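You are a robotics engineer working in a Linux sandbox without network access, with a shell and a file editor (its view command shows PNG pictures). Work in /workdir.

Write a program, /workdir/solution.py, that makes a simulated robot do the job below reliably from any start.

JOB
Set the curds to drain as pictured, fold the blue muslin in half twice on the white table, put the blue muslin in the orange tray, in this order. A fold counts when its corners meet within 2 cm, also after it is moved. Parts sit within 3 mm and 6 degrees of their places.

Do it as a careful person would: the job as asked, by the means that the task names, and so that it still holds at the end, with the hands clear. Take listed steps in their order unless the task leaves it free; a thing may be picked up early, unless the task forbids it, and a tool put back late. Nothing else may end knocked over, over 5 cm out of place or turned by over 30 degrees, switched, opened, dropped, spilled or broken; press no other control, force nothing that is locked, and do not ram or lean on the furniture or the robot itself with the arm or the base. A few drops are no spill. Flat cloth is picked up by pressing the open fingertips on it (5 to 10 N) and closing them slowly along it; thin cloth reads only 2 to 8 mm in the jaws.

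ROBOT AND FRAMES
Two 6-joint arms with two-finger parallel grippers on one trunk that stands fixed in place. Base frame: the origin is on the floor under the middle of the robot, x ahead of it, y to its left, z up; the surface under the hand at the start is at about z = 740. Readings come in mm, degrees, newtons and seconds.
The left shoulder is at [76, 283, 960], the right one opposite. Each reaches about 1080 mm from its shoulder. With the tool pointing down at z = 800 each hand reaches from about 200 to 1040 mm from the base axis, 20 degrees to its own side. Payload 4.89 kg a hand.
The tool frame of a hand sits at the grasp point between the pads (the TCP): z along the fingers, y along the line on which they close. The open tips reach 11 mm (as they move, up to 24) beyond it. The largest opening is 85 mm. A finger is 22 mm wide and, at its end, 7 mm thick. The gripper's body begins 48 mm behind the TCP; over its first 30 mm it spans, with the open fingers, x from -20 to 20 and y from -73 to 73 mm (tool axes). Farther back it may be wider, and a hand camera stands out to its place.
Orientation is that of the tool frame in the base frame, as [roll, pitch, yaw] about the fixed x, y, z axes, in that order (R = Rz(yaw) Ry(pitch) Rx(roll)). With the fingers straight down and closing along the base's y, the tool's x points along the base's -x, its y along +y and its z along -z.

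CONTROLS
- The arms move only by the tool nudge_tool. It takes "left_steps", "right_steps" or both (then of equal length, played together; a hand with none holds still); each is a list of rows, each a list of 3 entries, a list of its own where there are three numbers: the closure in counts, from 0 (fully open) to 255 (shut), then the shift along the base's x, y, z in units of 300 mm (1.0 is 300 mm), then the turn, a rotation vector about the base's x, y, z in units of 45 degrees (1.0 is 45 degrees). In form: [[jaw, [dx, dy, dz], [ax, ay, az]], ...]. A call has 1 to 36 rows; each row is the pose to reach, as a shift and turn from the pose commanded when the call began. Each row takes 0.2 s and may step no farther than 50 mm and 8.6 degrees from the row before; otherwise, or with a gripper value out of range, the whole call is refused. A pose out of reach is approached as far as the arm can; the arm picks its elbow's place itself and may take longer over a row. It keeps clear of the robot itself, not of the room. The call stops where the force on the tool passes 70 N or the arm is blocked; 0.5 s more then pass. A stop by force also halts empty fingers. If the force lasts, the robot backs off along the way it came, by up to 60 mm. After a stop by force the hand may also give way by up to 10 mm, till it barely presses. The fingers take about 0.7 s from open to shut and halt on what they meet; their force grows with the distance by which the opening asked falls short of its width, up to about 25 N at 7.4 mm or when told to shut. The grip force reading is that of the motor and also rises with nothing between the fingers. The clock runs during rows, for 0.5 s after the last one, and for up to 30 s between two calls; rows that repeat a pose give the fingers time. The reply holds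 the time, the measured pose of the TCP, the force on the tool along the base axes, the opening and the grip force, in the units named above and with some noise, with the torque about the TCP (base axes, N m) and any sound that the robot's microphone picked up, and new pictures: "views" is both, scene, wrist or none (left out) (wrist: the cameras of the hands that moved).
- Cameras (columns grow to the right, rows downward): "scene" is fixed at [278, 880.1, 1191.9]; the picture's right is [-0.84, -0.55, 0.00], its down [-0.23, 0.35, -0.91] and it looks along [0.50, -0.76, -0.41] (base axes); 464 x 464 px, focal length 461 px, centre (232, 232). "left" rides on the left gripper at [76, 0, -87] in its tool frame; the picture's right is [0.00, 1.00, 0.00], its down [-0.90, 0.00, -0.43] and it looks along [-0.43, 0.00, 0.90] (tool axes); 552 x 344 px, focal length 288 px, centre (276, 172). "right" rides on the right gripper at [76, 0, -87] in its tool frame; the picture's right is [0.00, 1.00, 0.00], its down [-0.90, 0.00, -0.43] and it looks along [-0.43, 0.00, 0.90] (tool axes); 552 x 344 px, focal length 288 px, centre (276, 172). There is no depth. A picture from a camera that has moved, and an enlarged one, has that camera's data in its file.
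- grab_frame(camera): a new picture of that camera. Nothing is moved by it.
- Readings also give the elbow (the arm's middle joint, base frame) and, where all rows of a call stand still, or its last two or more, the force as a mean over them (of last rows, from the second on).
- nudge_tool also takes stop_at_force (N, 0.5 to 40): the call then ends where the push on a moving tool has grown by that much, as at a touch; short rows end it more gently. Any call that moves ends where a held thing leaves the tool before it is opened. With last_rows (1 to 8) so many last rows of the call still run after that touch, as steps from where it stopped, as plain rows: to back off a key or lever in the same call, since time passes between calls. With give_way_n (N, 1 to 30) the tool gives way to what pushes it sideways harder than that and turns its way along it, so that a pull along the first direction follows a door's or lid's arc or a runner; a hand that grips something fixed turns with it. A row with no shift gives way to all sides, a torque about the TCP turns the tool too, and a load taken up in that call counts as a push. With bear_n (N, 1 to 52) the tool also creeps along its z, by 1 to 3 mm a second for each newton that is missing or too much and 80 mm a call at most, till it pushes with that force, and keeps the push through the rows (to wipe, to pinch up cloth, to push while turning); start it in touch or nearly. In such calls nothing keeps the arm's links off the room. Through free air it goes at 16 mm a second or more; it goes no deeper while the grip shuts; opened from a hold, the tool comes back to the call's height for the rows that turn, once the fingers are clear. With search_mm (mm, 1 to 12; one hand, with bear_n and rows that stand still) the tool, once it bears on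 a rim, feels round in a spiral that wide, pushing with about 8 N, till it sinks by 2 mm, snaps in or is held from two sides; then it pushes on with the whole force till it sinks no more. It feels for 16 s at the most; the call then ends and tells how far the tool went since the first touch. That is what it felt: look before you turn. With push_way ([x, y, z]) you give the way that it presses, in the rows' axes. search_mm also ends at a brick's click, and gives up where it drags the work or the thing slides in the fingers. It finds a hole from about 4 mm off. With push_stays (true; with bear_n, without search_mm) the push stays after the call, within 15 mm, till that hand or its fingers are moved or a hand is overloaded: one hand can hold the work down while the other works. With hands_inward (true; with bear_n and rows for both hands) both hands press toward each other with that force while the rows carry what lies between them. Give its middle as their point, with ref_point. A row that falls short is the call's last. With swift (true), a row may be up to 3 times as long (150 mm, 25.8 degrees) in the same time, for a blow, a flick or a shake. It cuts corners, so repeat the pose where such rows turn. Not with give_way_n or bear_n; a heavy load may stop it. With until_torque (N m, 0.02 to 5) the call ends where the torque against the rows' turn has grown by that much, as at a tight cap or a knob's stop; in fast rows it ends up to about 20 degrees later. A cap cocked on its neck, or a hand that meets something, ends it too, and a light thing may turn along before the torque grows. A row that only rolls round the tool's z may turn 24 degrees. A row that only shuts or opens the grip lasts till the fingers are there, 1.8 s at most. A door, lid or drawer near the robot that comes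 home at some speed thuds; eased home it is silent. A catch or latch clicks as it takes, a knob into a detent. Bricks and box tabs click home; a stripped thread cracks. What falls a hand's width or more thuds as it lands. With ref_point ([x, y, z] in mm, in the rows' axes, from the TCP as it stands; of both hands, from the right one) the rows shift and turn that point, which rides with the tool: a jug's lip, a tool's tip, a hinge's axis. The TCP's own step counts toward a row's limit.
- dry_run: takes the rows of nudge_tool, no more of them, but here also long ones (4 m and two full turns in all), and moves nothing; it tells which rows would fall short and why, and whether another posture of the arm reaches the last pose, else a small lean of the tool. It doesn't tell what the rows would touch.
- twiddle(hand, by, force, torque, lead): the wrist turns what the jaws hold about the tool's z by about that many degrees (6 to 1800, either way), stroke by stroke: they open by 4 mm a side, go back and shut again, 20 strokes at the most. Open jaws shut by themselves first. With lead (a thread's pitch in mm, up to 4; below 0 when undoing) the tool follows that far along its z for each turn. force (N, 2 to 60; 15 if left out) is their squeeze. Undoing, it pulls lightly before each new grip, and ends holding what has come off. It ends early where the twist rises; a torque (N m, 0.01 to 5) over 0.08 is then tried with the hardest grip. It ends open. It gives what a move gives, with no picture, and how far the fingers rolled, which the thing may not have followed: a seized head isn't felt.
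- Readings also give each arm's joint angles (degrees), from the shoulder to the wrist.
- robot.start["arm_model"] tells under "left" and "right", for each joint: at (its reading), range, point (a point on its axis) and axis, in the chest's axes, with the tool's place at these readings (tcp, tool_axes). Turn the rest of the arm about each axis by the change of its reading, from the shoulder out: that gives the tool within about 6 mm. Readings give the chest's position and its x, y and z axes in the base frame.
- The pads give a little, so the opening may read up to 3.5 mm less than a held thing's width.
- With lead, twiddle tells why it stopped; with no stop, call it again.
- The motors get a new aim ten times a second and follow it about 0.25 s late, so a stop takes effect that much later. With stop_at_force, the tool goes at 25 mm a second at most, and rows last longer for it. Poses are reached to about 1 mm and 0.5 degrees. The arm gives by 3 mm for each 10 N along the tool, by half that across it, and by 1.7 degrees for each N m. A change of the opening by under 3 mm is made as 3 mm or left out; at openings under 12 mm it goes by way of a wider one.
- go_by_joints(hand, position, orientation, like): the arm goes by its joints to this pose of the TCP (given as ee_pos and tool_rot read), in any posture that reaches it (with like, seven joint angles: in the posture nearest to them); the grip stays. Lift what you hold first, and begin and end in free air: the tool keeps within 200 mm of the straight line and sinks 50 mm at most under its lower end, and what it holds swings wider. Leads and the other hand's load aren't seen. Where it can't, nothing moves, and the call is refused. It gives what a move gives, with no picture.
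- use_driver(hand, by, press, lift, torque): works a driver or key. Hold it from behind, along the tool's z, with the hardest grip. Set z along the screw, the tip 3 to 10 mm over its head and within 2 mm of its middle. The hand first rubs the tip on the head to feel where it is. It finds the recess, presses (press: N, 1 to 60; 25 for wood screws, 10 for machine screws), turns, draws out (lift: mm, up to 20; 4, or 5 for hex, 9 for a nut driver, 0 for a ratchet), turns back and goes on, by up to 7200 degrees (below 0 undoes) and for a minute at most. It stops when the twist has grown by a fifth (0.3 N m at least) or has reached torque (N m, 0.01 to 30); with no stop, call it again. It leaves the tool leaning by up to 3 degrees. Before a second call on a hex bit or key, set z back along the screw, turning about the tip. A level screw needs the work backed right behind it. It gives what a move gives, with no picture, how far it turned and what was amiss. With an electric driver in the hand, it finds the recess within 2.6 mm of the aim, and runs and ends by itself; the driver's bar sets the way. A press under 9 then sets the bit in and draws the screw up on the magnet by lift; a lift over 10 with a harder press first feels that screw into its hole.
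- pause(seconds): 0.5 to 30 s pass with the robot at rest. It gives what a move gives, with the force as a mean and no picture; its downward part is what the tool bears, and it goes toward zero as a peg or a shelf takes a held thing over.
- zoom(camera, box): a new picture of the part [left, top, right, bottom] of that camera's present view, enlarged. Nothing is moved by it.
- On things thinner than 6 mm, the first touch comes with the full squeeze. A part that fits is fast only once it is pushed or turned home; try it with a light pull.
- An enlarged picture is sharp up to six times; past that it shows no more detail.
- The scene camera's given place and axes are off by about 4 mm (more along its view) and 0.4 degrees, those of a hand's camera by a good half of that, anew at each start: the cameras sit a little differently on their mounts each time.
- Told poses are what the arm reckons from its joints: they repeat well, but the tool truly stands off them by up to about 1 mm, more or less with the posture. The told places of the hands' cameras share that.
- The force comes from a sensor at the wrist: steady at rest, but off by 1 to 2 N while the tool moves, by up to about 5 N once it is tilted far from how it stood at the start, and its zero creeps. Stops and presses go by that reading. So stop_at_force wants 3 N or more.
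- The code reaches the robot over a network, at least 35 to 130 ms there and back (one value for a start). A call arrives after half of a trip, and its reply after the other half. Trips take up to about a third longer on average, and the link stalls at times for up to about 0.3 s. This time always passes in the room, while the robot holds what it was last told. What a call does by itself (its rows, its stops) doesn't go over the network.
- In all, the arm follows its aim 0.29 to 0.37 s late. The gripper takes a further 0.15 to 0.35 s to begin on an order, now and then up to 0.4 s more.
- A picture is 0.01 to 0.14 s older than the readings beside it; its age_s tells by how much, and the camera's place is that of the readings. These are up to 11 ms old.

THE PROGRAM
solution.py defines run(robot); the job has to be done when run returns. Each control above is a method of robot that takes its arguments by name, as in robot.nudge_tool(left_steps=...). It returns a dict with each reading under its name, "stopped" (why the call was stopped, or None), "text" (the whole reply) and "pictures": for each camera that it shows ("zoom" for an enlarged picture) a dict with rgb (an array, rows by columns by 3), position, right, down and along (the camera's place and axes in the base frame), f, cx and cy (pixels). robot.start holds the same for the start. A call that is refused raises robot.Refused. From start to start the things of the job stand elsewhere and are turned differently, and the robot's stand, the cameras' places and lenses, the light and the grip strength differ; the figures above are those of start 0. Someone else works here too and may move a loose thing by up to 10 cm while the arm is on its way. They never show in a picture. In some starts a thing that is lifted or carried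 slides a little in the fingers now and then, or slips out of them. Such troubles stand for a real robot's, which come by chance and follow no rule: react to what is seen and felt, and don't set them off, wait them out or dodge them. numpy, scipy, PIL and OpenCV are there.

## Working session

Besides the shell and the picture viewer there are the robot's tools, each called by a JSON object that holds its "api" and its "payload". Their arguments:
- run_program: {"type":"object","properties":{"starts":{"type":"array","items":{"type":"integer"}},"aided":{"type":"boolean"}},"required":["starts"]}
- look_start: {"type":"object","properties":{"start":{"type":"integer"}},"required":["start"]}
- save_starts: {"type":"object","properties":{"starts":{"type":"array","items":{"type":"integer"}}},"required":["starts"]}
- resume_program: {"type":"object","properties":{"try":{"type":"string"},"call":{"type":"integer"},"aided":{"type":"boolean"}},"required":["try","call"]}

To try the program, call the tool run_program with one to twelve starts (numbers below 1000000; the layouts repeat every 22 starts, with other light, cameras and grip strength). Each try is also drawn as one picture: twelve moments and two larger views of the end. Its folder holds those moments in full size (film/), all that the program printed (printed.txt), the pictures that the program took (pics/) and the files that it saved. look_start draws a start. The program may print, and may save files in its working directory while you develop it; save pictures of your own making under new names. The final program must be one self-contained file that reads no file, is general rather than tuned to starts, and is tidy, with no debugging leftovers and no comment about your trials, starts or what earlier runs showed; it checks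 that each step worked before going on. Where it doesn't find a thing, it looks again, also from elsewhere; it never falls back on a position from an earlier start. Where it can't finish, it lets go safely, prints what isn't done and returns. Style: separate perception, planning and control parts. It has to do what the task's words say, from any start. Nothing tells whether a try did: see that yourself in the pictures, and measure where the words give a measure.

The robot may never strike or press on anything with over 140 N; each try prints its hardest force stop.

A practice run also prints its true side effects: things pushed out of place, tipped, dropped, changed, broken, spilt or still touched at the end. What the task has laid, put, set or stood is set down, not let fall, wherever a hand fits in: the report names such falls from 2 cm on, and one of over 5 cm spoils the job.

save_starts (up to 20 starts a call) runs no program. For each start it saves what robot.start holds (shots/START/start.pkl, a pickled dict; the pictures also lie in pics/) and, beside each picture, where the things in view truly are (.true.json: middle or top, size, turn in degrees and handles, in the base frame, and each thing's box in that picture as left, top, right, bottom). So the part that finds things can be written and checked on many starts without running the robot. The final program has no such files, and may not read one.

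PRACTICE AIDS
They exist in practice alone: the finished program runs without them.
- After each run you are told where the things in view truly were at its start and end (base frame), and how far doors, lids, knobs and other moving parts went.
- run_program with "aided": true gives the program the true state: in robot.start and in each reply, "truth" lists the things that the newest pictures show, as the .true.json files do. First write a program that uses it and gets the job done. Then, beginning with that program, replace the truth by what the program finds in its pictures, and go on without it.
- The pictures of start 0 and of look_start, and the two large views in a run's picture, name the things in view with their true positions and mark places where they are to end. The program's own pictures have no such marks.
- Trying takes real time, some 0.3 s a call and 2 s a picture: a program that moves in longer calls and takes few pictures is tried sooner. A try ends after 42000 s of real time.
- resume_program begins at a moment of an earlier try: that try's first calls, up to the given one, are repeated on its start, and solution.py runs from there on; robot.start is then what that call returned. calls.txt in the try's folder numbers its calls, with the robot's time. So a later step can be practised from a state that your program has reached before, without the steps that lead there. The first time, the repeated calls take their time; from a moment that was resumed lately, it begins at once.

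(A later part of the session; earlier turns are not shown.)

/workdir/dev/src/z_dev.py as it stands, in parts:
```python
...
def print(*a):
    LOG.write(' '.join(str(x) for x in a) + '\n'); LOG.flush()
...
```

{"api": "run_program", "payload": {"starts": [0,1,2,3,4,5,6,7,8,9,10,11], "aided": true}}

```text
start 0: the program ran to its end; ended at 134 s after 71 calls; force stops 0; side effects: none; picture: runs/033_start0/film.png
truly, at the start (base frame, mm): green curd mould middle [851.0, 190.0, 770.0], turned -96.0 degrees; stemmed follower middle [787.0, 323.0, 770.0], turned -85.0 degrees; ring weight middle [772.0, 421.0, 750.0], turned -90.0 degrees; yellow curd mould middle [937.0, 199.0, 770.0], turned -91.0 degrees; stemmed follower middle [772.0, 215.0, 770.0], turned -78.0 degrees; ring weight middle [865.0, 404.0, 750.0], turned -60.0 degrees; red curd mould middle [652.0, 107.0, 770.0], turned -90.0 degrees; stemmed follower middle [888.0, 331.0, 770.0], turned -89.0 degrees; ring weight middle [954.0, 401.0, 750.0], turned -82.0 degrees; pressing bar middle [679.0, 297.0, 746.0], turned -73.0 degrees; blue muslin middle [836.0, -121.0, 740.0], its own corners [[681.0, 38.0, 741.0], [678.0, -265.0, 741.0], [982.0, -273.0, 741.0], [984.0, 29.0, 742.0]], 100% lying open; white table top [950.0, -70.0, 740.0], turned -90.0 degrees; cloth tray top [800.0, -436.0, 744.0], turned -72.0 degrees; orange tray middle [800.0, -436.0, 755.0], turned -72.0 degrees
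truly, at the end (base frame, mm): green curd mould middle [851.0, 190.0, 770.0], turned -96.0 degrees; stemmed follower middle [787.0, 323.0, 770.0], turned -85.0 degrees; ring weight middle [772.0, 421.0, 750.0], turned -90.0 degrees; yellow curd mould middle [937.0, 199.0, 770.0], turned -91.0 degrees; stemmed follower middle [772.0, 215.0, 770.0], turned -78.0 degrees; ring weight middle [865.0, 404.0, 750.0], turned -60.0 degrees; red curd mould middle [652.0, 107.0, 770.0], turned -90.0 degrees; stemmed follower middle [888.0, 331.0, 770.0], turned -89.0 degrees; ring weight middle [954.0, 401.0, 750.0], turned -82.0 degrees; pressing bar middle [679.0, 297.0, 746.0], turned -73.0 degrees; blue muslin middle [799.0, -429.0, 748.0], its own corners [[753.0, -514.0, 746.0], [755.0, -516.0, 745.0], [757.0, -519.0, 745.0], [753.0, -509.0, 749.0]], 27% lying open; white table top [950.0, -70.0, 740.0], turned -90.0 degrees; cloth tray top [800.0, -436.0, 744.0], turned -72.0 degrees; orange tray middle [800.0, -436.0, 755.0], turned -72.0 degrees

start 1: the program ran to its end; ended at 136 s after 71 calls; force stops 0; side effects: none; picture: runs/033_start1/film.png
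truly, at the start (base frame, mm): green curd mould middle [849.0, 198.0, 770.0], turned -85.0 degrees; stemmed follower middle [720.0, 286.0, 770.0], turned -89.0 degrees; ring weight middle [759.0, 383.0, 750.0], turned -80.0 degrees; yellow curd mould middle [942.0, 202.0, 770.0], turned -111.0 degrees; stemmed follower middle [790.0, 273.0, 770.0], turned -89.0 degrees; ring weight middle [845.0, 362.0, 750.0], turned -90.0 degrees; red curd mould middle [758.0, 185.0, 770.0], turned -64.0 degrees; stemmed follower middle [916.0, 291.0, 770.0], turned -80.0 degrees; ring weight middle [954.0, 367.0, 750.0], turned -109.0 degrees; pressing bar middle [657.0, 266.0, 746.0], turned -92.0 degrees; blue muslin middle [836.0, -121.0, 740.0], its own corners [[681.0, 38.0, 741.0], [678.0, -265.0, 741.0], [982.0, -273.0, 741.0], [984.0, 29.0, 742.0]], 100% lying open; white table top [950.0, -70.0, 740.0], turned -90.0 degrees; cloth tray top [919.0, -432.0, 744.0], turned -94.0 degrees
truly, at the end (base frame, mm): green curd mould middle [849.0, 198.0, 770.0], turned -85.0 degrees; stemmed follower middle [720.0, 286.0, 770.0], turned -89.0 degrees; ring weight middle [759.0, 383.0, 750.0], turned -80.0 degrees; yellow curd mould middle [942.0, 202.0, 770.0], turned -111.0 degrees; stemmed follower middle [790.0, 273.0, 770.0], turned -89.0 degrees; ring weight middle [845.0, 362.0, 750.0], turned -90.0 degrees; red curd mould middle [758.0, 185.0, 770.0], turned -64.0 degrees; stemmed follower middle [916.0, 291.0, 770.0], turned -80.0 degrees; ring weight middle [954.0, 367.0, 750.0], turned -109.0 degrees; pressing bar middle [657.0, 266.0, 746.0], turned -92.0 degrees; blue muslin middle [917.0, -440.0, 748.0], its own corners [[837.0, -500.0, 747.0], [844.0,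 -498.0, 746.0], [840.0, -500.0, 745.0], [845.0, -498.0, 749.0]], 27% lying open; white table top [950.0, -70.0, 740.0], turned -90.0 degrees; cloth tray top [919.0, -432.0, 744.0], turned -94.0 degrees; orange tray middle [919.0, -432.0, 755.0], turned -94.0 degrees

start 2: the program ran to its end; ended at 130 s after 71 calls; force stops 0; side effects: none; picture: runs/033_start2/film.png
truly, at the start (base frame, mm): green curd mould middle [851.0, 185.0, 770.0], turned -101.0 degrees; stemmed follower middle [767.0, 240.0, 770.0], turned -111.0 degrees; ring weight middle [766.0, 361.0, 750.0], turned -80.0 degrees; yellow curd mould middle [939.0, 213.0, 770.0], turned -82.0 degrees; stemmed follower middle [842.0, 299.0, 770.0], turned -86.0 degrees; ring weight middle [844.0, 393.0, 750.0], turned -66.0 degrees; red curd mould middle [676.0, 99.0, 770.0], turned -75.0 degrees; stemmed follower middle [952.0, 295.0, 770.0], turned -97.0 degrees; ring weight middle [936.0, 370.0, 750.0], turned -78.0 degrees; pressing bar middle [689.0, 309.0, 746.0], turned -84.0 degrees; blue muslin middle [836.0, -121.0, 740.0], its own corners [[681.0, 38.0, 741.0], [678.0, -265.0, 741.0], [982.0, -273.0, 741.0], [984.0, 29.0, 742.0]], 100% lying open; white table top [950.0, -70.0, 740.0], turned -90.0 degrees; cloth tray top [947.0, -468.0, 744.0], turned -124.0 degrees
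truly, at the end (base frame, mm): green curd mould middle [851.0, 185.0, 770.0], turned -101.0 degrees; stemmed follower middle [767.0, 240.0, 770.0], turned -111.0 degrees; ring weight middle [766.0, 361.0, 750.0], turned -80.0 degrees; yellow curd mould middle [939.0, 213.0, 770.0], turned -82.0 degrees; stemmed follower middle [842.0, 299.0, 770.0], turned -86.0 degrees; ring weight middle [844.0, 393.0, 750.0], turned -66.0 degrees; red curd mould middle [676.0, 99.0, 770.0], turned -75.0 degrees; stemmed follower middle [952.0, 295.0, 770.0], turned -97.0 degrees; ring weight middle [936.0, 370.0, 750.0], turned -78.0 degrees; pressing bar middle [689.0, 309.0, 746.0], turned -84.0 degrees; blue muslin middle [937.0, -462.0, 748.0], its own corners [[964.0, -555.0, 747.0], [964.0, -555.0, 746.0], [966.0, -558.0, 745.0], [964.0, -548.0, 750.0]], 27% lying open; white table top [950.0, -70.0, 740.0], turned -90.0 degrees; cloth tray top [947.0, -468.0, 744.0], turned -124.0 degrees; orange tray middle [947.0, -468.0, 755.0], turned -124.0 degrees

start 3: the program ran to its end; ended at 142 s after 69 calls; force stops 0; side effects: none; picture: runs/033_start3/film.png
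truly, at the start (base frame, mm): green curd mould middle [847.0, 181.0, 770.0], turned -78.0 degrees; stemmed follower middle [749.0, 284.0, 770.0], turned -84.0 degrees; ring weight middle [766.0, 387.0, 750.0], turned -63.0 degrees; yellow curd mould middle [938.0, 202.0, 770.0], turned -104.0 degrees; stemmed follower middle [874.0, 311.0, 770.0], turned -86.0 degrees; ring weight middle [855.0, 408.0, 750.0], turned -119.0 degrees; red curd mould middle [752.0, 192.0, 770.0], turned -90.0 degrees; stemmed follower middle [1021.0, 283.0, 770.0], turned -80.0 degrees; ring weight middle [956.0, 383.0, 750.0], turned -77.0 degrees; pressing bar middle [682.0, 245.0, 746.0], turned -85.0 degrees; blue muslin middle [836.0, -121.0, 740.0], its own corners [[681.0, 38.0, 741.0], [678.0, -265.0, 741.0], [982.0, -273.0, 741.0], [984.0, 29.0, 742.0]], 100% lying open; white table top [950.0, -70.0, 740.0], turned -90.0 degrees; cloth tray top [867.0, -447.0, 744.0], turned -114.0 degrees; old wedge middle [717.0, 764.0, 752.0], turned 10.0 degrees; mustard portion middle [600.0, 765.0, 752.0], turned -90.0 degrees
truly, at the end (base frame, mm): green curd mould middle [847.0, 181.0, 770.0], turned -78.0 degrees; stemmed follower middle [749.0, 284.0, 770.0], turned -84.0 degrees; ring weight middle [766.0, 387.0, 750.0], turned -63.0 degrees; yellow curd mould middle [938.0, 202.0, 770.0], turned -104.0 degrees; stemmed follower middle [874.0, 311.0, 770.0], turned -86.0 degrees; ring weight middle [855.0, 408.0, 750.0], turned -119.0 degrees; red curd mould middle [752.0, 192.0, 770.0], turned -90.0 degrees; stemmed follower middle [1021.0, 283.0, 770.0], turned -80.0 degrees; ring weight middle [956.0, 383.0, 750.0], turned -77.0 degrees; pressing bar middle [682.0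, 245.0, 746.0], turned -85.0 degrees; blue muslin middle [861.0, -446.0, 748.0], its own corners [[768.0, -484.0, 746.0], [773.0, -473.0, 746.0], [769.0, -477.0, 745.0], [779.0, -483.0, 749.0]], 27% lying open; white table top [950.0, -70.0, 740.0], turned -90.0 degrees; cloth tray top [867.0, -447.0, 744.0], turned -114.0 degrees; orange tray middle [867.0, -447.0, 755.0], turned -114.0 degrees

start 4: the program ran to its end; ended at 140 s after 69 calls; force stops 0; side effects: none; picture: runs/033_start4/film.png
truly, at the start (base frame, mm): green curd mould middle [850.0, 182.0, 770.0], turned -93.0 degrees; stemmed follower middle [752.0, 331.0, 770.0], turned -62.0 degrees; ring weight middle [841.0, 433.0, 750.0], turned -109.0 degrees; yellow curd mould middle [941.0, 187.0, 770.0], turned -105.0 degrees; stemmed follower middle [855.0, 262.0, 770.0], turned -91.0 degrees; ring weight middle [864.0, 361.0, 750.0], turned -74.0 degrees; red curd mould middle [765.0, 194.0, 770.0], turned -88.0 degrees; stemmed follower middle [945.0, 280.0, 770.0], turned -70.0 degrees; ring weight middle [970.0, 400.0, 750.0], turned -108.0 degrees; pressing bar middle [661.0, 228.0, 746.0], turned -76.0 degrees; blue muslin middle [836.0, -121.0, 740.0], its own corners [[681.0, 38.0, 741.0], [678.0, -265.0, 741.0], [982.0, -273.0, 741.0], [984.0, 30.0, 742.0]], 100% lying open; white table top [950.0, -70.0, 740.0], turned -90.0 degrees; cloth tray top [872.0, -462.0, 744.0], turned -65.0 degrees
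truly, at the end (base frame, mm): green curd mould middle [850.0, 182.0, 770.0], turned -93.0 degrees; stemmed follower middle [752.0, 331.0, 770.0], turned -62.0 degrees; ring weight middle [841.0, 433.0, 750.0], turned -109.0 degrees; yellow curd mould middle [941.0, 187.0, 770.0], turned -105.0 degrees; stemmed follower middle [855.0, 262.0, 770.0], turned -91.0 degrees; ring weight middle [864.0, 361.0, 750.0], turned -74.0 degrees; red curd mould middle [765.0, 194.0, 770.0], turned -88.0 degrees; stemmed follower middle [945.0, 280.0, 770.0], turned -70.0 degrees; ring weight middle [970.0, 400.0, 750.0], turned -108.0 degrees; pressing bar middle [661.0, 228.0, 746.0], turned -76.0 degrees; blue muslin middle [876.0, -467.0, 748.0], its own corners [[834.0, -556.0, 746.0], [836.0, -550.0, 746.0], [835.0, -555.0, 745.0], [841.0, -551.0, 749.0]], 26% lying open; white table top [950.0, -70.0, 740.0], turned -90.0 degrees; cloth tray top [872.0, -462.0, 744.0], turned -65.0 degrees; orange tray middle [872.0, -462.0, 755.0], turned -65.0 degrees

start 5: the program ran to its end; ended at 124 s after 69 calls; force stops 0; side effects: none; picture: runs/033_start5/film.png
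truly, at the start (base frame, mm): green curd mould middle [851.0, 174.0, 770.0], turned -85.0 degrees; stemmed follower middle [766.0, 305.0, 770.0], turned -88.0 degrees; ring weight middle [817.0, 431.0, 750.0], turned -87.0 degrees; yellow curd mould middle [956.0, 181.0, 770.0], turned -68.0 degrees; stemmed follower middle [853.0, 277.0, 770.0], turned -88.0 degrees; ring weight middle [877.0, 357.0, 750.0], turned -95.0 degrees; red curd mould middle [756.0, 189.0, 770.0], turned -116.0 degrees; stemmed follower middle [937.0, 280.0, 770.0], turned -80.0 degrees; ring weight middle [957.0, 356.0, 750.0], turned -86.0 degrees; pressing bar middle [651.0, 303.0, 746.0], turned -95.0 degrees; blue muslin middle [836.0, -121.0, 740.0], its own corners [[681.0, 38.0, 741.0], [678.0, -265.0, 741.0], [982.0, -273.0, 741.0], [984.0, 29.0, 742.0]], 100% lying open; white table top [950.0, -70.0, 740.0], turned -90.0 degrees; cloth tray top [883.0, -441.0, 744.0], turned -122.0 degrees; orange tray middle [883.0, -441.0, 755.0], turned -122.0 degrees
truly, at the end (base frame, mm): green curd mould middle [851.0, 174.0, 770.0], turned -85.0 degrees; stemmed follower middle [766.0, 305.0, 770.0], turned -88.0 degrees; ring weight middle [817.0, 431.0, 750.0], turned -87.0 degrees; yellow curd mould middle [956.0, 181.0, 770.0], turned -68.0 degrees; stemmed follower middle [853.0, 277.0, 770.0], turned -88.0 degrees; ring weight middle [877.0, 357.0, 750.0], turned -95.0 degrees; red curd mould middle [756.0, 189.0, 770.0], turned -116.0 degrees; stemmed follower middle [937.0, 280.0, 770.0], turned -80.0 degrees; ring weight middle [957.0, 356.0, 750.0], turned -86.0 degrees; pressing bar middle [651.0, 303.0, 746.0], turned -95.0 degrees; blue muslin middle [876.0,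 -445.0, 748.0], its own corners [[900.0, -542.0, 747.0], [901.0, -536.0, 746.0], [903.0, -540.0, 745.0], [901.0, -533.0, 749.0]], 27% lying open; white table top [950.0, -70.0, 740.0], turned -90.0 degrees; cloth tray top [883.0, -441.0, 744.0], turned -122.0 degrees; orange tray middle [883.0, -441.0, 755.0], turned -122.0 degrees

start 6: the program ran to its end; ended at 127 s after 71 calls; force stops 0; side effects: none; picture: runs/033_start6/film.png
truly, at the start (base frame, mm): green curd mould middle [840.0, 195.0, 770.0], turned -87.0 degrees; stemmed follower middle [778.0, 302.0, 770.0], turned -106.0 degrees; ring weight middle [783.0, 402.0, 750.0], turned -92.0 degrees; yellow curd mould middle [949.0, 184.0, 770.0], turned -100.0 degrees; stemmed follower middle [878.0, 339.0, 770.0], turned -91.0 degrees; ring weight middle [867.0, 416.0, 750.0], turned -71.0 degrees; red curd mould middle [761.0, 195.0, 770.0], turned -80.0 degrees; stemmed follower middle [938.0, 259.0, 770.0], turned -90.0 degrees; ring weight middle [962.0, 377.0, 750.0], turned -114.0 degrees; pressing bar middle [661.0, 225.0, 746.0], turned -87.0 degrees; blue muslin middle [836.0, -121.0, 740.0], its own corners [[681.0, 38.0, 741.0], [678.0, -265.0, 741.0], [982.0, -273.0, 741.0], [984.0, 29.0, 742.0]], 100% lying open; white table top [950.0, -70.0, 740.0], turned -90.0 degrees; cloth tray top [820.0, -440.0, 744.0], turned -105.0 degrees; mustard portion middle [600.0, 765.0, 752.0], turned -90.0 degrees
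truly, at the end (base frame, mm): green curd mould middle [840.0, 195.0, 770.0], turned -87.0 degrees; stemmed follower middle [778.0, 302.0, 770.0], turned -106.0 degrees; ring weight middle [783.0, 402.0, 750.0], turned -92.0 degrees; yellow curd mould middle [949.0, 184.0, 770.0], turned -100.0 degrees; stemmed follower middle [878.0, 339.0, 770.0], turned -91.0 degrees; ring weight middle [867.0, 416.0, 750.0], turned -71.0 degrees; red curd mould middle [761.0, 195.0, 770.0], turned -80.0 degrees; stemmed follower middle [938.0, 259.0, 770.0], turned -90.0 degrees; ring weight middle [962.0, 377.0, 750.0], turned -114.0 degrees; pressing bar middle [661.0, 225.0, 746.0], turned -87.0 degrees; blue muslin middle [811.0, -440.0, 748.0], its own corners [[727.0, -488.0, 747.0], [729.0, -486.0, 746.0], [726.0, -488.0, 745.0], [734.0, -487.0, 749.0]], 26% lying open; white table top [950.0, -70.0, 740.0], turned -90.0 degrees; cloth tray top [820.0, -440.0, 744.0], turned -105.0 degrees; orange tray middle [820.0, -440.0, 755.0], turned -105.0 degrees

start 7: the program ran to its end; ended at 132 s after 71 calls; force stops 0; side effects: none; picture: runs/033_start7/film.png
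truly, at the start (base frame, mm): green curd mould middle [847.0, 216.0, 770.0], turned -88.0 degrees; stemmed follower middle [755.0, 280.0, 770.0], turned -100.0 degrees; ring weight middle [864.0, 441.0, 750.0], turned -77.0 degrees; yellow curd mould middle [936.0, 212.0, 770.0], turned -105.0 degrees; stemmed follower middle [857.0, 341.0, 770.0], turned -81.0 degrees; ring weight middle [756.0, 361.0, 750.0], turned -81.0 degrees; red curd mould middle [660.0, 95.0, 770.0], turned -75.0 degrees; stemmed follower middle [1011.0, 325.0, 770.0], turned -99.0 degrees; ring weight middle [921.0, 378.0, 750.0], turned -90.0 degrees; pressing bar middle [686.0, 258.0, 746.0], turned -93.0 degrees; blue muslin middle [836.0, -121.0, 740.0], its own corners [[681.0, 38.0, 741.0], [678.0, -265.0, 741.0], [982.0, -273.0, 741.0], [984.0, 29.0, 742.0]], 100% lying open; white table top [950.0, -70.0, 740.0], turned -90.0 degrees; cloth tray top [937.0, -432.0, 744.0], turned -76.0 degrees
truly, at the end (base frame, mm): green curd mould middle [847.0, 216.0, 770.0], turned -88.0 degrees; stemmed follower middle [755.0, 280.0, 770.0], turned -100.0 degrees; ring weight middle [864.0, 441.0, 750.0], turned -77.0 degrees; yellow curd mould middle [936.0, 212.0, 770.0], turned -105.0 degrees; stemmed follower middle [857.0, 341.0, 770.0], turned -81.0 degrees; ring weight middle [756.0, 361.0, 750.0], turned -81.0 degrees; red curd mould middle [660.0, 95.0, 770.0], turned -75.0 degrees; stemmed follower middle [1011.0, 325.0, 770.0], turned -99.0 degrees; ring weight middle [921.0, 378.0, 750.0], turned -90.0 degrees; pressing bar middle [686.0, 258.0, 746.0], turned -93.0 degrees; blue muslin middle [932.0, -430.0, 748.0], its own corners [[887.0, -518.0, 747.0], [886.0,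 -514.0, 746.0], [885.0, -517.0, 745.0], [891.0, -511.0, 749.0]], 27% lying open; white table top [950.0, -70.0, 740.0], turned -90.0 degrees; cloth tray top [937.0, -432.0, 744.0], turned -76.0 degrees; orange tray middle [937.0, -432.0, 755.0], turned -76.0 degrees

start 8: the program ran to its end; ended at 93 s after 53 calls; force stops 0; side effects: none; picture: runs/033_start8/film.png
truly, at the start (base frame, mm): green curd mould middle [840.0, 215.0, 770.0], turned -90.0 degrees; stemmed follower middle [771.0, 309.0, 770.0], turned -79.0 degrees; ring weight middle [791.0, 405.0, 750.0], turned -107.0 degrees; yellow curd mould middle [938.0, 185.0, 770.0], turned -110.0 degrees; stemmed follower middle [854.0, 304.0, 770.0], turned -89.0 degrees; ring weight middle [855.0, 388.0, 750.0], turned -91.0 degrees; red curd mould middle [752.0, 208.0, 770.0], turned -106.0 degrees; stemmed follower middle [962.0, 296.0, 770.0], turned -91.0 degrees; ring weight middle [929.0, 385.0, 750.0], turned -115.0 degrees; pressing bar middle [666.0, 274.0, 746.0], turned -93.0 degrees; blue muslin middle [836.0, -121.0, 740.0], its own corners [[681.0, 38.0, 741.0], [678.0, -265.0, 741.0], [982.0, -273.0, 741.0], [984.0, 29.0, 742.0]], 100% lying open; white table top [950.0, -70.0, 740.0], turned -90.0 degrees; cloth tray top [786.0, -426.0, 744.0], turned -103.0 degrees; old wedge middle [717.0, 764.0, 752.0], turned 10.0 degrees
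truly, at the end (base frame, mm): green curd mould middle [840.0, 215.0, 770.0], turned -90.0 degrees; stemmed follower middle [771.0, 309.0, 770.0], turned -79.0 degrees; ring weight middle [791.0, 405.0, 750.0], turned -107.0 degrees; yellow curd mould middle [938.0, 185.0, 770.0], turned -110.0 degrees; stemmed follower middle [854.0, 304.0, 770.0], turned -89.0 degrees; ring weight middle [855.0, 388.0, 750.0], turned -91.0 degrees; red curd mould middle [752.0, 208.0, 770.0], turned -106.0 degrees; stemmed follower middle [962.0, 296.0, 770.0], turned -91.0 degrees; ring weight middle [929.0, 385.0, 750.0], turned -115.0 degrees; pressing bar middle [666.0, 274.0, 746.0], turned -93.0 degrees; blue muslin middle [648.0, -179.0, 743.0], its own corners [[572.0, -234.0, 724.0], [585.0, -270.0, 738.0], [587.0, -275.0, 735.0], [570.0, -221.0, 734.0]], 31% lying open; white table top [950.0, -70.0, 740.0], turned -90.0 degrees; cloth tray top [786.0, -426.0, 744.0], turned -103.0 degrees; orange tray middle [786.0, -426.0, 755.0], turned -103.0 degrees

start 9: the program ran to its end; ended at 150 s after 69 calls; force stops 0; side effects: none; picture: runs/033_start9/film.png
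truly, at the start (base frame, mm): green curd mould middle [847.0, 211.0, 770.0], turned -101.0 degrees; stemmed follower middle [758.0, 229.0, 770.0], turned -94.0 degrees; ring weight middle [883.0, 439.0, 750.0], turned -85.0 degrees; yellow curd mould middle [959.0, 184.0, 770.0], turned -78.0 degrees; stemmed follower middle [819.0, 326.0, 770.0], turned -100.0 degrees; ring weight middle [807.0, 405.0, 750.0], turned -82.0 degrees; red curd mould middle [663.0, 91.0, 770.0], turned -89.0 degrees; stemmed follower middle [960.0, 285.0, 770.0], turned -85.0 degrees; ring weight middle [920.0, 363.0, 750.0], turned -70.0 degrees; pressing bar middle [657.0, 274.0, 746.0], turned -100.0 degrees; blue muslin middle [836.0, -121.0, 740.0], its own corners [[681.0, 38.0, 741.0], [678.0, -265.0, 741.0], [982.0, -273.0, 741.0], [984.0, 29.0, 742.0]], 100% lying open; white table top [950.0, -70.0, 740.0], turned -90.0 degrees; cloth tray top [873.0, -448.0, 744.0], turned -76.0 degrees; mustard portion middle [600.0, 765.0, 752.0], turned -90.0 degrees
truly, at the end (base frame, mm): green curd mould middle [847.0, 211.0, 770.0], turned -101.0 degrees; stemmed follower middle [758.0, 229.0, 770.0], turned -94.0 degrees; ring weight middle [883.0, 439.0, 750.0], turned -85.0 degrees; yellow curd mould middle [959.0, 184.0, 770.0], turned -78.0 degrees; stemmed follower middle [819.0, 326.0, 770.0], turned -100.0 degrees; ring weight middle [807.0, 405.0, 750.0], turned -82.0 degrees; red curd mould middle [663.0, 91.0, 770.0], turned -89.0 degrees; stemmed follower middle [960.0, 285.0, 770.0], turned -85.0 degrees; ring weight middle [920.0, 363.0, 750.0], turned -70.0 degrees; pressing bar middle [657.0, 274.0, 746.0], turned -100.0 degrees; blue muslin middle [864.0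, -445.0, 748.0], its own corners [[817.0, -528.0, 746.0], [819.0, -532.0, 745.0], [822.0, -533.0, 745.0], [819.0, -522.0, 750.0]], 28% lying open; white table top [950.0, -70.0, 740.0], turned -90.0 degrees; cloth tray top [873.0, -448.0, 744.0], turned -76.0 degrees; orange tray middle [873.0, -448.0, 755.0], turned -76.0 degrees

start 10: the program ran to its end; ended at 122 s after 71 calls; force stops 0; side effects: none; picture: runs/033_start10/film.png
truly, at the start (base frame, mm): green curd mould middle [854.0, 186.0, 770.0], turned -90.0 degrees; stemmed follower middle [781.0, 291.0, 770.0], turned -109.0 degrees; ring weight middle [848.0, 442.0, 750.0], turned -80.0 degrees; yellow curd mould middle [950.0, 187.0, 770.0], turned -105.0 degrees; stemmed follower middle [861.0, 289.0, 770.0], turned -99.0 degrees; ring weight middle [783.0, 366.0, 750.0], turned -81.0 degrees; red curd mould middle [755.0, 205.0, 770.0], turned -89.0 degrees; stemmed follower middle [955.0, 281.0, 770.0], turned -83.0 degrees; ring weight middle [957.0, 375.0, 750.0], turned -82.0 degrees; pressing bar middle [634.0, 242.0, 746.0], turned -91.0 degrees; blue muslin middle [836.0, -121.0, 740.0], its own corners [[681.0, 38.0, 741.0], [678.0, -265.0, 741.0], [982.0, -273.0, 741.0], [984.0, 29.0, 742.0]], 100% lying open; white table top [950.0, -70.0, 740.0], turned -90.0 degrees; cloth tray top [800.0, -442.0, 744.0], turned -120.0 degrees
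truly, at the end (base frame, mm): green curd mould middle [854.0, 186.0, 770.0], turned -90.0 degrees; stemmed follower middle [781.0, 291.0, 770.0], turned -109.0 degrees; ring weight middle [848.0, 442.0, 750.0], turned -80.0 degrees; yellow curd mould middle [950.0, 187.0, 770.0], turned -105.0 degrees; stemmed follower middle [861.0, 289.0, 770.0], turned -99.0 degrees; ring weight middle [783.0, 366.0, 750.0], turned -81.0 degrees; red curd mould middle [755.0, 205.0, 770.0], turned -89.0 degrees; stemmed follower middle [955.0, 281.0, 770.0], turned -83.0 degrees; ring weight middle [957.0, 375.0, 750.0], turned -82.0 degrees; pressing bar middle [634.0, 242.0, 746.0], turned -91.0 degrees; blue muslin middle [795.0, -435.0, 748.0], its own corners [[819.0, -530.0, 747.0], [818.0, -525.0, 746.0], [819.0, -530.0, 745.0], [819.0, -520.0, 749.0]], 27% lying open; white table top [950.0, -70.0, 740.0], turned -90.0 degrees; cloth tray top [800.0, -442.0, 744.0], turned -120.0 degrees; orange tray middle [800.0, -442.0, 755.0], turned -120.0 degrees

start 11: the program ran to its end; ended at 130 s after 71 calls; force stops 0; side effects: none; picture: runs/033_start11/film.png
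truly, at the start (base frame, mm): green curd mould middle [847.0, 177.0, 770.0], turned -102.0 degrees; stemmed follower middle [771.0, 298.0, 770.0], turned -83.0 degrees; ring weight middle [823.0, 436.0, 750.0], turned -67.0 degrees; yellow curd mould middle [931.0, 188.0, 770.0], turned -95.0 degrees; stemmed follower middle [854.0, 266.0, 770.0], turned -86.0 degrees; ring weight middle [760.0, 368.0, 750.0], turned -81.0 degrees; red curd mould middle [752.0, 218.0, 770.0], turned -98.0 degrees; stemmed follower middle [957.0, 306.0, 770.0], turned -71.0 degrees; ring weight middle [950.0, 411.0, 750.0], turned -82.0 degrees; pressing bar middle [665.0, 287.0, 746.0], turned -103.0 degrees; blue muslin middle [836.0, -121.0, 740.0], its own corners [[681.0, 38.0, 741.0], [678.0, -265.0, 741.0], [982.0, -273.0, 741.0], [984.0, 29.0, 742.0]], 100% lying open; white table top [950.0, -70.0, 740.0], turned -90.0 degrees; cloth tray top [846.0, -437.0, 744.0], turned -125.0 degrees
truly, at the end (base frame, mm): green curd mould middle [847.0, 177.0, 770.0], turned -102.0 degrees; stemmed follower middle [771.0, 298.0, 770.0], turned -83.0 degrees; ring weight middle [823.0, 436.0, 750.0], turned -67.0 degrees; yellow curd mould middle [931.0, 188.0, 770.0], turned -95.0 degrees; stemmed follower middle [854.0, 266.0, 770.0], turned -86.0 degrees; ring weight middle [760.0, 368.0, 750.0], turned -81.0 degrees; red curd mould middle [752.0, 218.0, 770.0], turned -98.0 degrees; stemmed follower middle [957.0, 306.0, 770.0], turned -71.0 degrees; ring weight middle [950.0, 411.0, 750.0], turned -82.0 degrees; pressing bar middle [665.0, 287.0, 746.0], turned -103.0 degrees; blue muslin middle [844.0, -436.0, 748.0], its own corners [[861.0, -531.0, 746.0], [863.0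, -531.0, 746.0], [864.0, -534.0, 745.0], [862.0, -522.0, 749.0]], 28% lying open; white table top [950.0, -70.0, 740.0], turned -90.0 degrees; cloth tray top [846.0, -437.0, 744.0], turned -125.0 degrees; orange tray middle [846.0, -437.0, 755.0], turned -125.0 degrees
```

```bash
cd /workdir && python3 dev/st.py 033 fold2,clamp4,end | cut -c1-200; grep -v '^NOTE\|CLOTH' runs/033_start8/log.txt | tail -32 | cut -c1-190
```

```text
0: {arc=0.17} | fold2 *16* e(-5,6,4) B(-15,-6) dA(2,-5,-6) dB(-2,4,4) | clamp4 *14* e(-6,6,3) w3.3 | end *11* e(-3,6,2) top777
1: {} | fold2 *11* e(-6,0,4) B(-15,-5) dA(-4,-2,-10) dB(0,4,2) | clamp4 *9* e(-5,0,4) w3.5 | end *8* e(-1,0,2) top768
2: {} | fold2 *12* e(0,2,6) B(-17,-6) dA(-2,-4,-8) dB(0,3,1) | clamp4 *6* e(0,2,2) w3.6 | end *11* e(-1,5,3) top773
3: {arc=0.17} | fold2 *9* e(0,-5,3) B(-16,-2) dA(-4,-3,-5) dB(-1,5,1) | clamp4 *9* e(0,-6,2) w3.2 | end *12* e(2,-8,2) top767
4: {} | fold2 *8* e(-4,-2,2) B(-18,-2) dA(-5,0,-5) dB(1,5,2) | clamp4 *8* e(-4,-2,4) w3.6 | end *9* e(2,-1,2) top777
5: {arc=0.17} | fold2 *12* e(-4,2,4) B(-16,-6) dA(-4,-3,-11) dB(-1,4,1) | clamp4 *6* e(-4,1,4) w4.0 | end *9* e(-2,0,2) top769
6: {} | fold2 *9* e(-3,-1,4) B(-16,-5) dA(-3,-2,-7) dB(-1,4,2) | clamp4 *6* e(-2,-1,4) w3.6 | end *9* e(3,0,2) top769
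7: {} | fold2 *9* e(0,-1,5) B(-15,-4) dA(-4,-3,-6) dB(0,3,2) | clamp4 *5* e(0,-1,2) w3.7 | end *9* e(4,1,2) top768
8: {} | < tool; the commanded pose is now the measured one.>
9: {arc=0.17} | fold2 *16* e(2,8,7) B(-22,-10) dA(-4,-4,-5) dB(-1,3,3) | clamp4 *11* e(-4,4,2) w3.7 | end *12* e(-2,8,3) top764
10: {} | fold2 *9* e(-2,0,4) B(-15,-4) dA(-5,-1,-8) dB(0,4,1) | clamp4 *6* e(-2,-1,4) w4.1 | end *11* e(0,2,2) top766
11: {} | fold2 *14* e(0,5,5) B(-17,-5) dA(-4,-4,-8) dB(0,4,2) | clamp4 *8* e(0,4,1) w3.8 | end *13* e(-2,6,2) top770
#31 51.4 left [731.9, 20.0, 772.4] [149.9, -0.2, -90.8] F [1.3, 1.8, -1.3] w 2.0 26.0  
#31 51.4 right [728.5, -270.4, 772.2] [150.2, -0.7, -90.5] F [-0.3, 1.1, -1.1] w 2.0 19.2  
#32 52.4 left [732.7, 19.4, 772.6] [150.3, -0.6, -90.1] F [1.5, 1.8, -0.5] w 29.9 0.1  
#32 52.4 right [728.9, -271.4, 773.2] [149.9, -0.3, -90.5] F [0.3, 1.1, -1.0] w 29.9 0.0  
#33 55.3 left [740.3, 19.8, 903.5] [179.8, -0.1, -90.6] F [0.2, 0.1, -0.4] w 29.9 0.1  
#33 55.3 right [737.6, -270.2, 903.5] [180.0, 0.1, -90.6] F [-0.1, -0.5, -0.5] w 29.9 0.1  
#34 58.6 left [656.4, 43.6, 964.2] [-180.0, 0.2, -139.9] F [0.2, 0.0, -0.4] w 85.3 0.0  
#34 58.6 right [526.7, -266.6, 879.8] [-139.9, -0.1, -89.9] F [0.2, -0.5, 0.4] w 40.0 0.1  
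#35 60.5 left [626.3, -86.0, 1024.9] [-179.9, 0.1, -179.6] F [0.5, 0.3, -0.3] w 85.3 0.0  
KEEP 2 folded
FOLD1 [ -15.9   36.1  -17.5 -267.1  130.9 -275.9  131.9   21.6] Box(centre=array([  54.3, -120.1,    0. ]), size=array([157., 314.]), yaw=-0.34122467041015625)
#37 63.1 right [527.6, 21.5, 793.0] [-120.1, 0.0, -89.7] F [0.4, -1.5, 1.2] w 49.3 0.2  
#38 64.8 right [577.5, 20.5, 752.0] [-120.1, 0.1, -89.6] F [-0.1, -1.8, 1.2] w 49.3 0.0  
#39 65.6 right [576.6, 21.1, 753.2] [-119.7, -0.3, -89.6] F [0.3, -1.4, 1.8] w 49.3 0.0  
#40 67.7 right [577.2, 21.4, 755.3] [-119.3, -0.2, -89.7] F [2.0, -0.9, 6.1] w 2.0 25.6  
#41 69.8 right [593.0, -9.0, 813.2] [-131.2, 40.3, -118.5] F [0.6, -1.2, 0.7] w 2.0 26.1  
#42 72.5 left [715.2, 13.3, 767.4] [-179.9, -0.1, -179.6] F [0.2, 0.2, 0.6] w 40.0 0.1  
#43 74.2 left [715.4, 12.6, 763.8] [-179.5, -0.1, -179.7] F [-1.2, 0.0, 7.3] w 40.3 1.1  
#44 77.4 left [715.7, -9.1, 766.1] [-179.9, -0.2, -179.8] F [0.8, 1.6, 5.8] w 8.1 9.2  
#45 79.1 left [706.7, -21.8, 811.0] [179.7, 0.2, -179.3] F [0.1, 0.0, 0.0] w 8.1 8.7  
#45 79.1 right [577.4, 1.2, 818.2] [-125.8, 30.6, -110.1] F [1.0, -0.6, 0.9] w 2.0 25.8  
#46 82.8 left [709.3, -188.1, 808.6] [-180.0, -0.1, -179.8] F [0.6, 0.2, -0.3] w 0.0 18.8 stopped in row 16 (left hand): the held thing left the tool; 
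#46 82.8 right [577.5, -212.6, 807.7] [123.4, 24.9, 105.6] F [0.8, -0.4, 1.9] w 2.0 26.2 stopped in row 16 (left hand): the held thing left the tool; 
Not done: the muslin's second fold, putting the muslin in the tray; stopped in row 16 (left hand): the held thing left the tool; the commanded pose is now the measured one.
#47 83.9 left [709.4, -188.3, 800.6] [-180.0, -0.2, -179.8] F [0.6, -0.1, 0.1] w 0.0 19.0  
#47 83.9 right [577.9, -212.9, 800.4] [123.4, 25.0, 105.6] F [0.6, -0.9, 1.8] w 2.0 26.2  
#48 85.8 left [709.4, -188.4, 800.6] [-180.0, -0.2, -179.8] F [0.3, 0.0, 0.1] w 20.0 0.1  
#49 86.9 left [709.5, -188.5, 850.5] [-180.0, -0.2, -179.8] F [0.6, 0.2, -1.0] w 20.0 0.1  
#50 88.5 left [709.3, -188.7, 961.1] [-179.9, -0.1, -179.8] F [0.7, 0.1, -0.3] w 20.0 0.1  
#51 90.0 right [577.9, -212.9, 800.3] [123.5, 25.0, 105.6] F [0.7, -0.6, 2.0] w 22.0 0.1  
#52 91.1 right [534.6, -212.6, 824.9] [123.4, 25.0, 105.6] F [0.8, -0.9, 1.3] w 22.0 0.1  
#53 93.3 right [534.2, -213.2, 960.6] [179.9, -0.1, 105.5] F [0.2, -0.1, -0.6] w 22.0 0.1  
```

```bash
cd /workdir && cat > dev/d3.py <<'E'
import sys,glob,json,re
for run in sys.argv[1].split(','):
  out=[]
  for d in sorted(glob.glob('/workdir/runs/%s_start*'%run),key=lambda s:int(s.split('start')[1])):
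    try: L=open(d+'/log.txt').read().split('\n')
    except: continue
    o=[]
    for l in L:
        if l.startswith('NOTE'):
            _,tag,j=l.split(' ',2); C,top,w,F=json.loads(j)
            if tag=='lift': o.append('L%.0f/%.0f,%.0f/%.0f'%(w[0],F[0],w[1],F[1]))
            if tag in('pinchB','arc'): o.append('%s%.1f/%.0f'%(tag[0],w[0],F[0]))
    out.append(d.split('start')[1]+':'+' '.join(o))
  print(run,' | '.join(out))
E
python3 dev/d3.py 027,028,032,033; sed -n 44,45p runs/033_start8/calls.txt | cut -c1-900
```

```text
027 0:L2/25,2/15 p8.8/20 a4.0/9 | 1:L2/29,2/29 p8.4/12 a2.0/29 | 2:L2/28,2/22 p2.0/29 a2.0/29 | 3:L2/40,2/41 p6.4/20 a2.0/40 | 4:L2/31,2/6 p3.6/22 a3.6/22 | 5:L2/28,2/32 p2.3/7 a2.9/8 | 6:L2/32,2/28 p2.9/11 a2.9/12 | 7:L2/36,2/36 p7.5/23 a3.1/6 | 8:L2/13,2/26 p3.2/26 a3.2/26 | 9:L2/31,2/30 p2.2/17 a2.2/16 | 10:L2/23,2/24 p2.4/19 a2.4/19 | 11:L3/3,3/3 p3.5/15 a3.5/15
028 0:L2/23,2/24 p2.9/6 a2.9/7 | 1:L2/29,2/29 p2.3/21 a2.3/20 | 2:L2/29,2/22 p2.4/11 a2.4/10 | 3:L2/41,2/41 p2.0/28 a2.0/28 | 4:L2/30,2/31 p8.8/29 a2.0/9 | 5:L2/29,2/31 p4.8/5 a2.0/32 | 6:L2/29,2/28 p2.1/33 a2.1/32 | 7:L2/36,2/36 p2.7/6 a2.4/6 | 8:L2/3,2/25 p6.4/9 a1.7/26 | 9:L2/31,2/16 p4.8/4 a1.9/30 | 10:L2/28,2/29 p2.4/19 a2.4/19 | 11:L2/23,2/22 p3.5/4 a2.9/3
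032 0:L2/25,2/20 p3.5/4 | 1:L2/29,2/29 p2.0/24 | 2:L2/29,2/29 p4.8/4 a2.0/29 | 3:L2/41,2/40 p2.0/41 a2.0/41 | 4:L2/30,2/31 p2.0/31 | 5:L2/32,2/17 p2.3/32 | 6:L2/33,2/33 p8.7/14 | 7:L2/22,2/36 p2.4/9 | 8:L2/26,2/26 p2.3/26 a2.3/26 | 9:L2/31,2/30 p1.9/31 a1.9/31 | 10:L2/21,2/28 p2.4/29 | 11:L2/23,2/23 p3.2/5
033 0:L2/25,2/4 p7.7/15 a2.9/3 | 1:L2/28,2/8 p3.2/6 a3.2/4 | 2:L2/29,2/29 p3.2/4 a2.0/29 | 3:L2/40,2/41 p2.0/41 a2.0/41 | 4:L2/7,2/13 p2.3/21 a2.3/21 | 5:L2/30,2/28 p2.3/6 a2.3/6 | 6:L2/29,2/29 p2.1/32 a2.1/33 | 7:L2/36,2/36 p2.4/7 a2.4/7 | 8:L2/26,2/19 p8.1/9 | 9:L2/31,2/14 p8.1/17 a1.9/31 | 10:L2/22,2/19 p3.2/8 a2.7/7 | 11:L2/23,2/23 p8.0/10 a2.6/23
44 77.4 s nudge_tool
45 79.1 s nudge_tool
```

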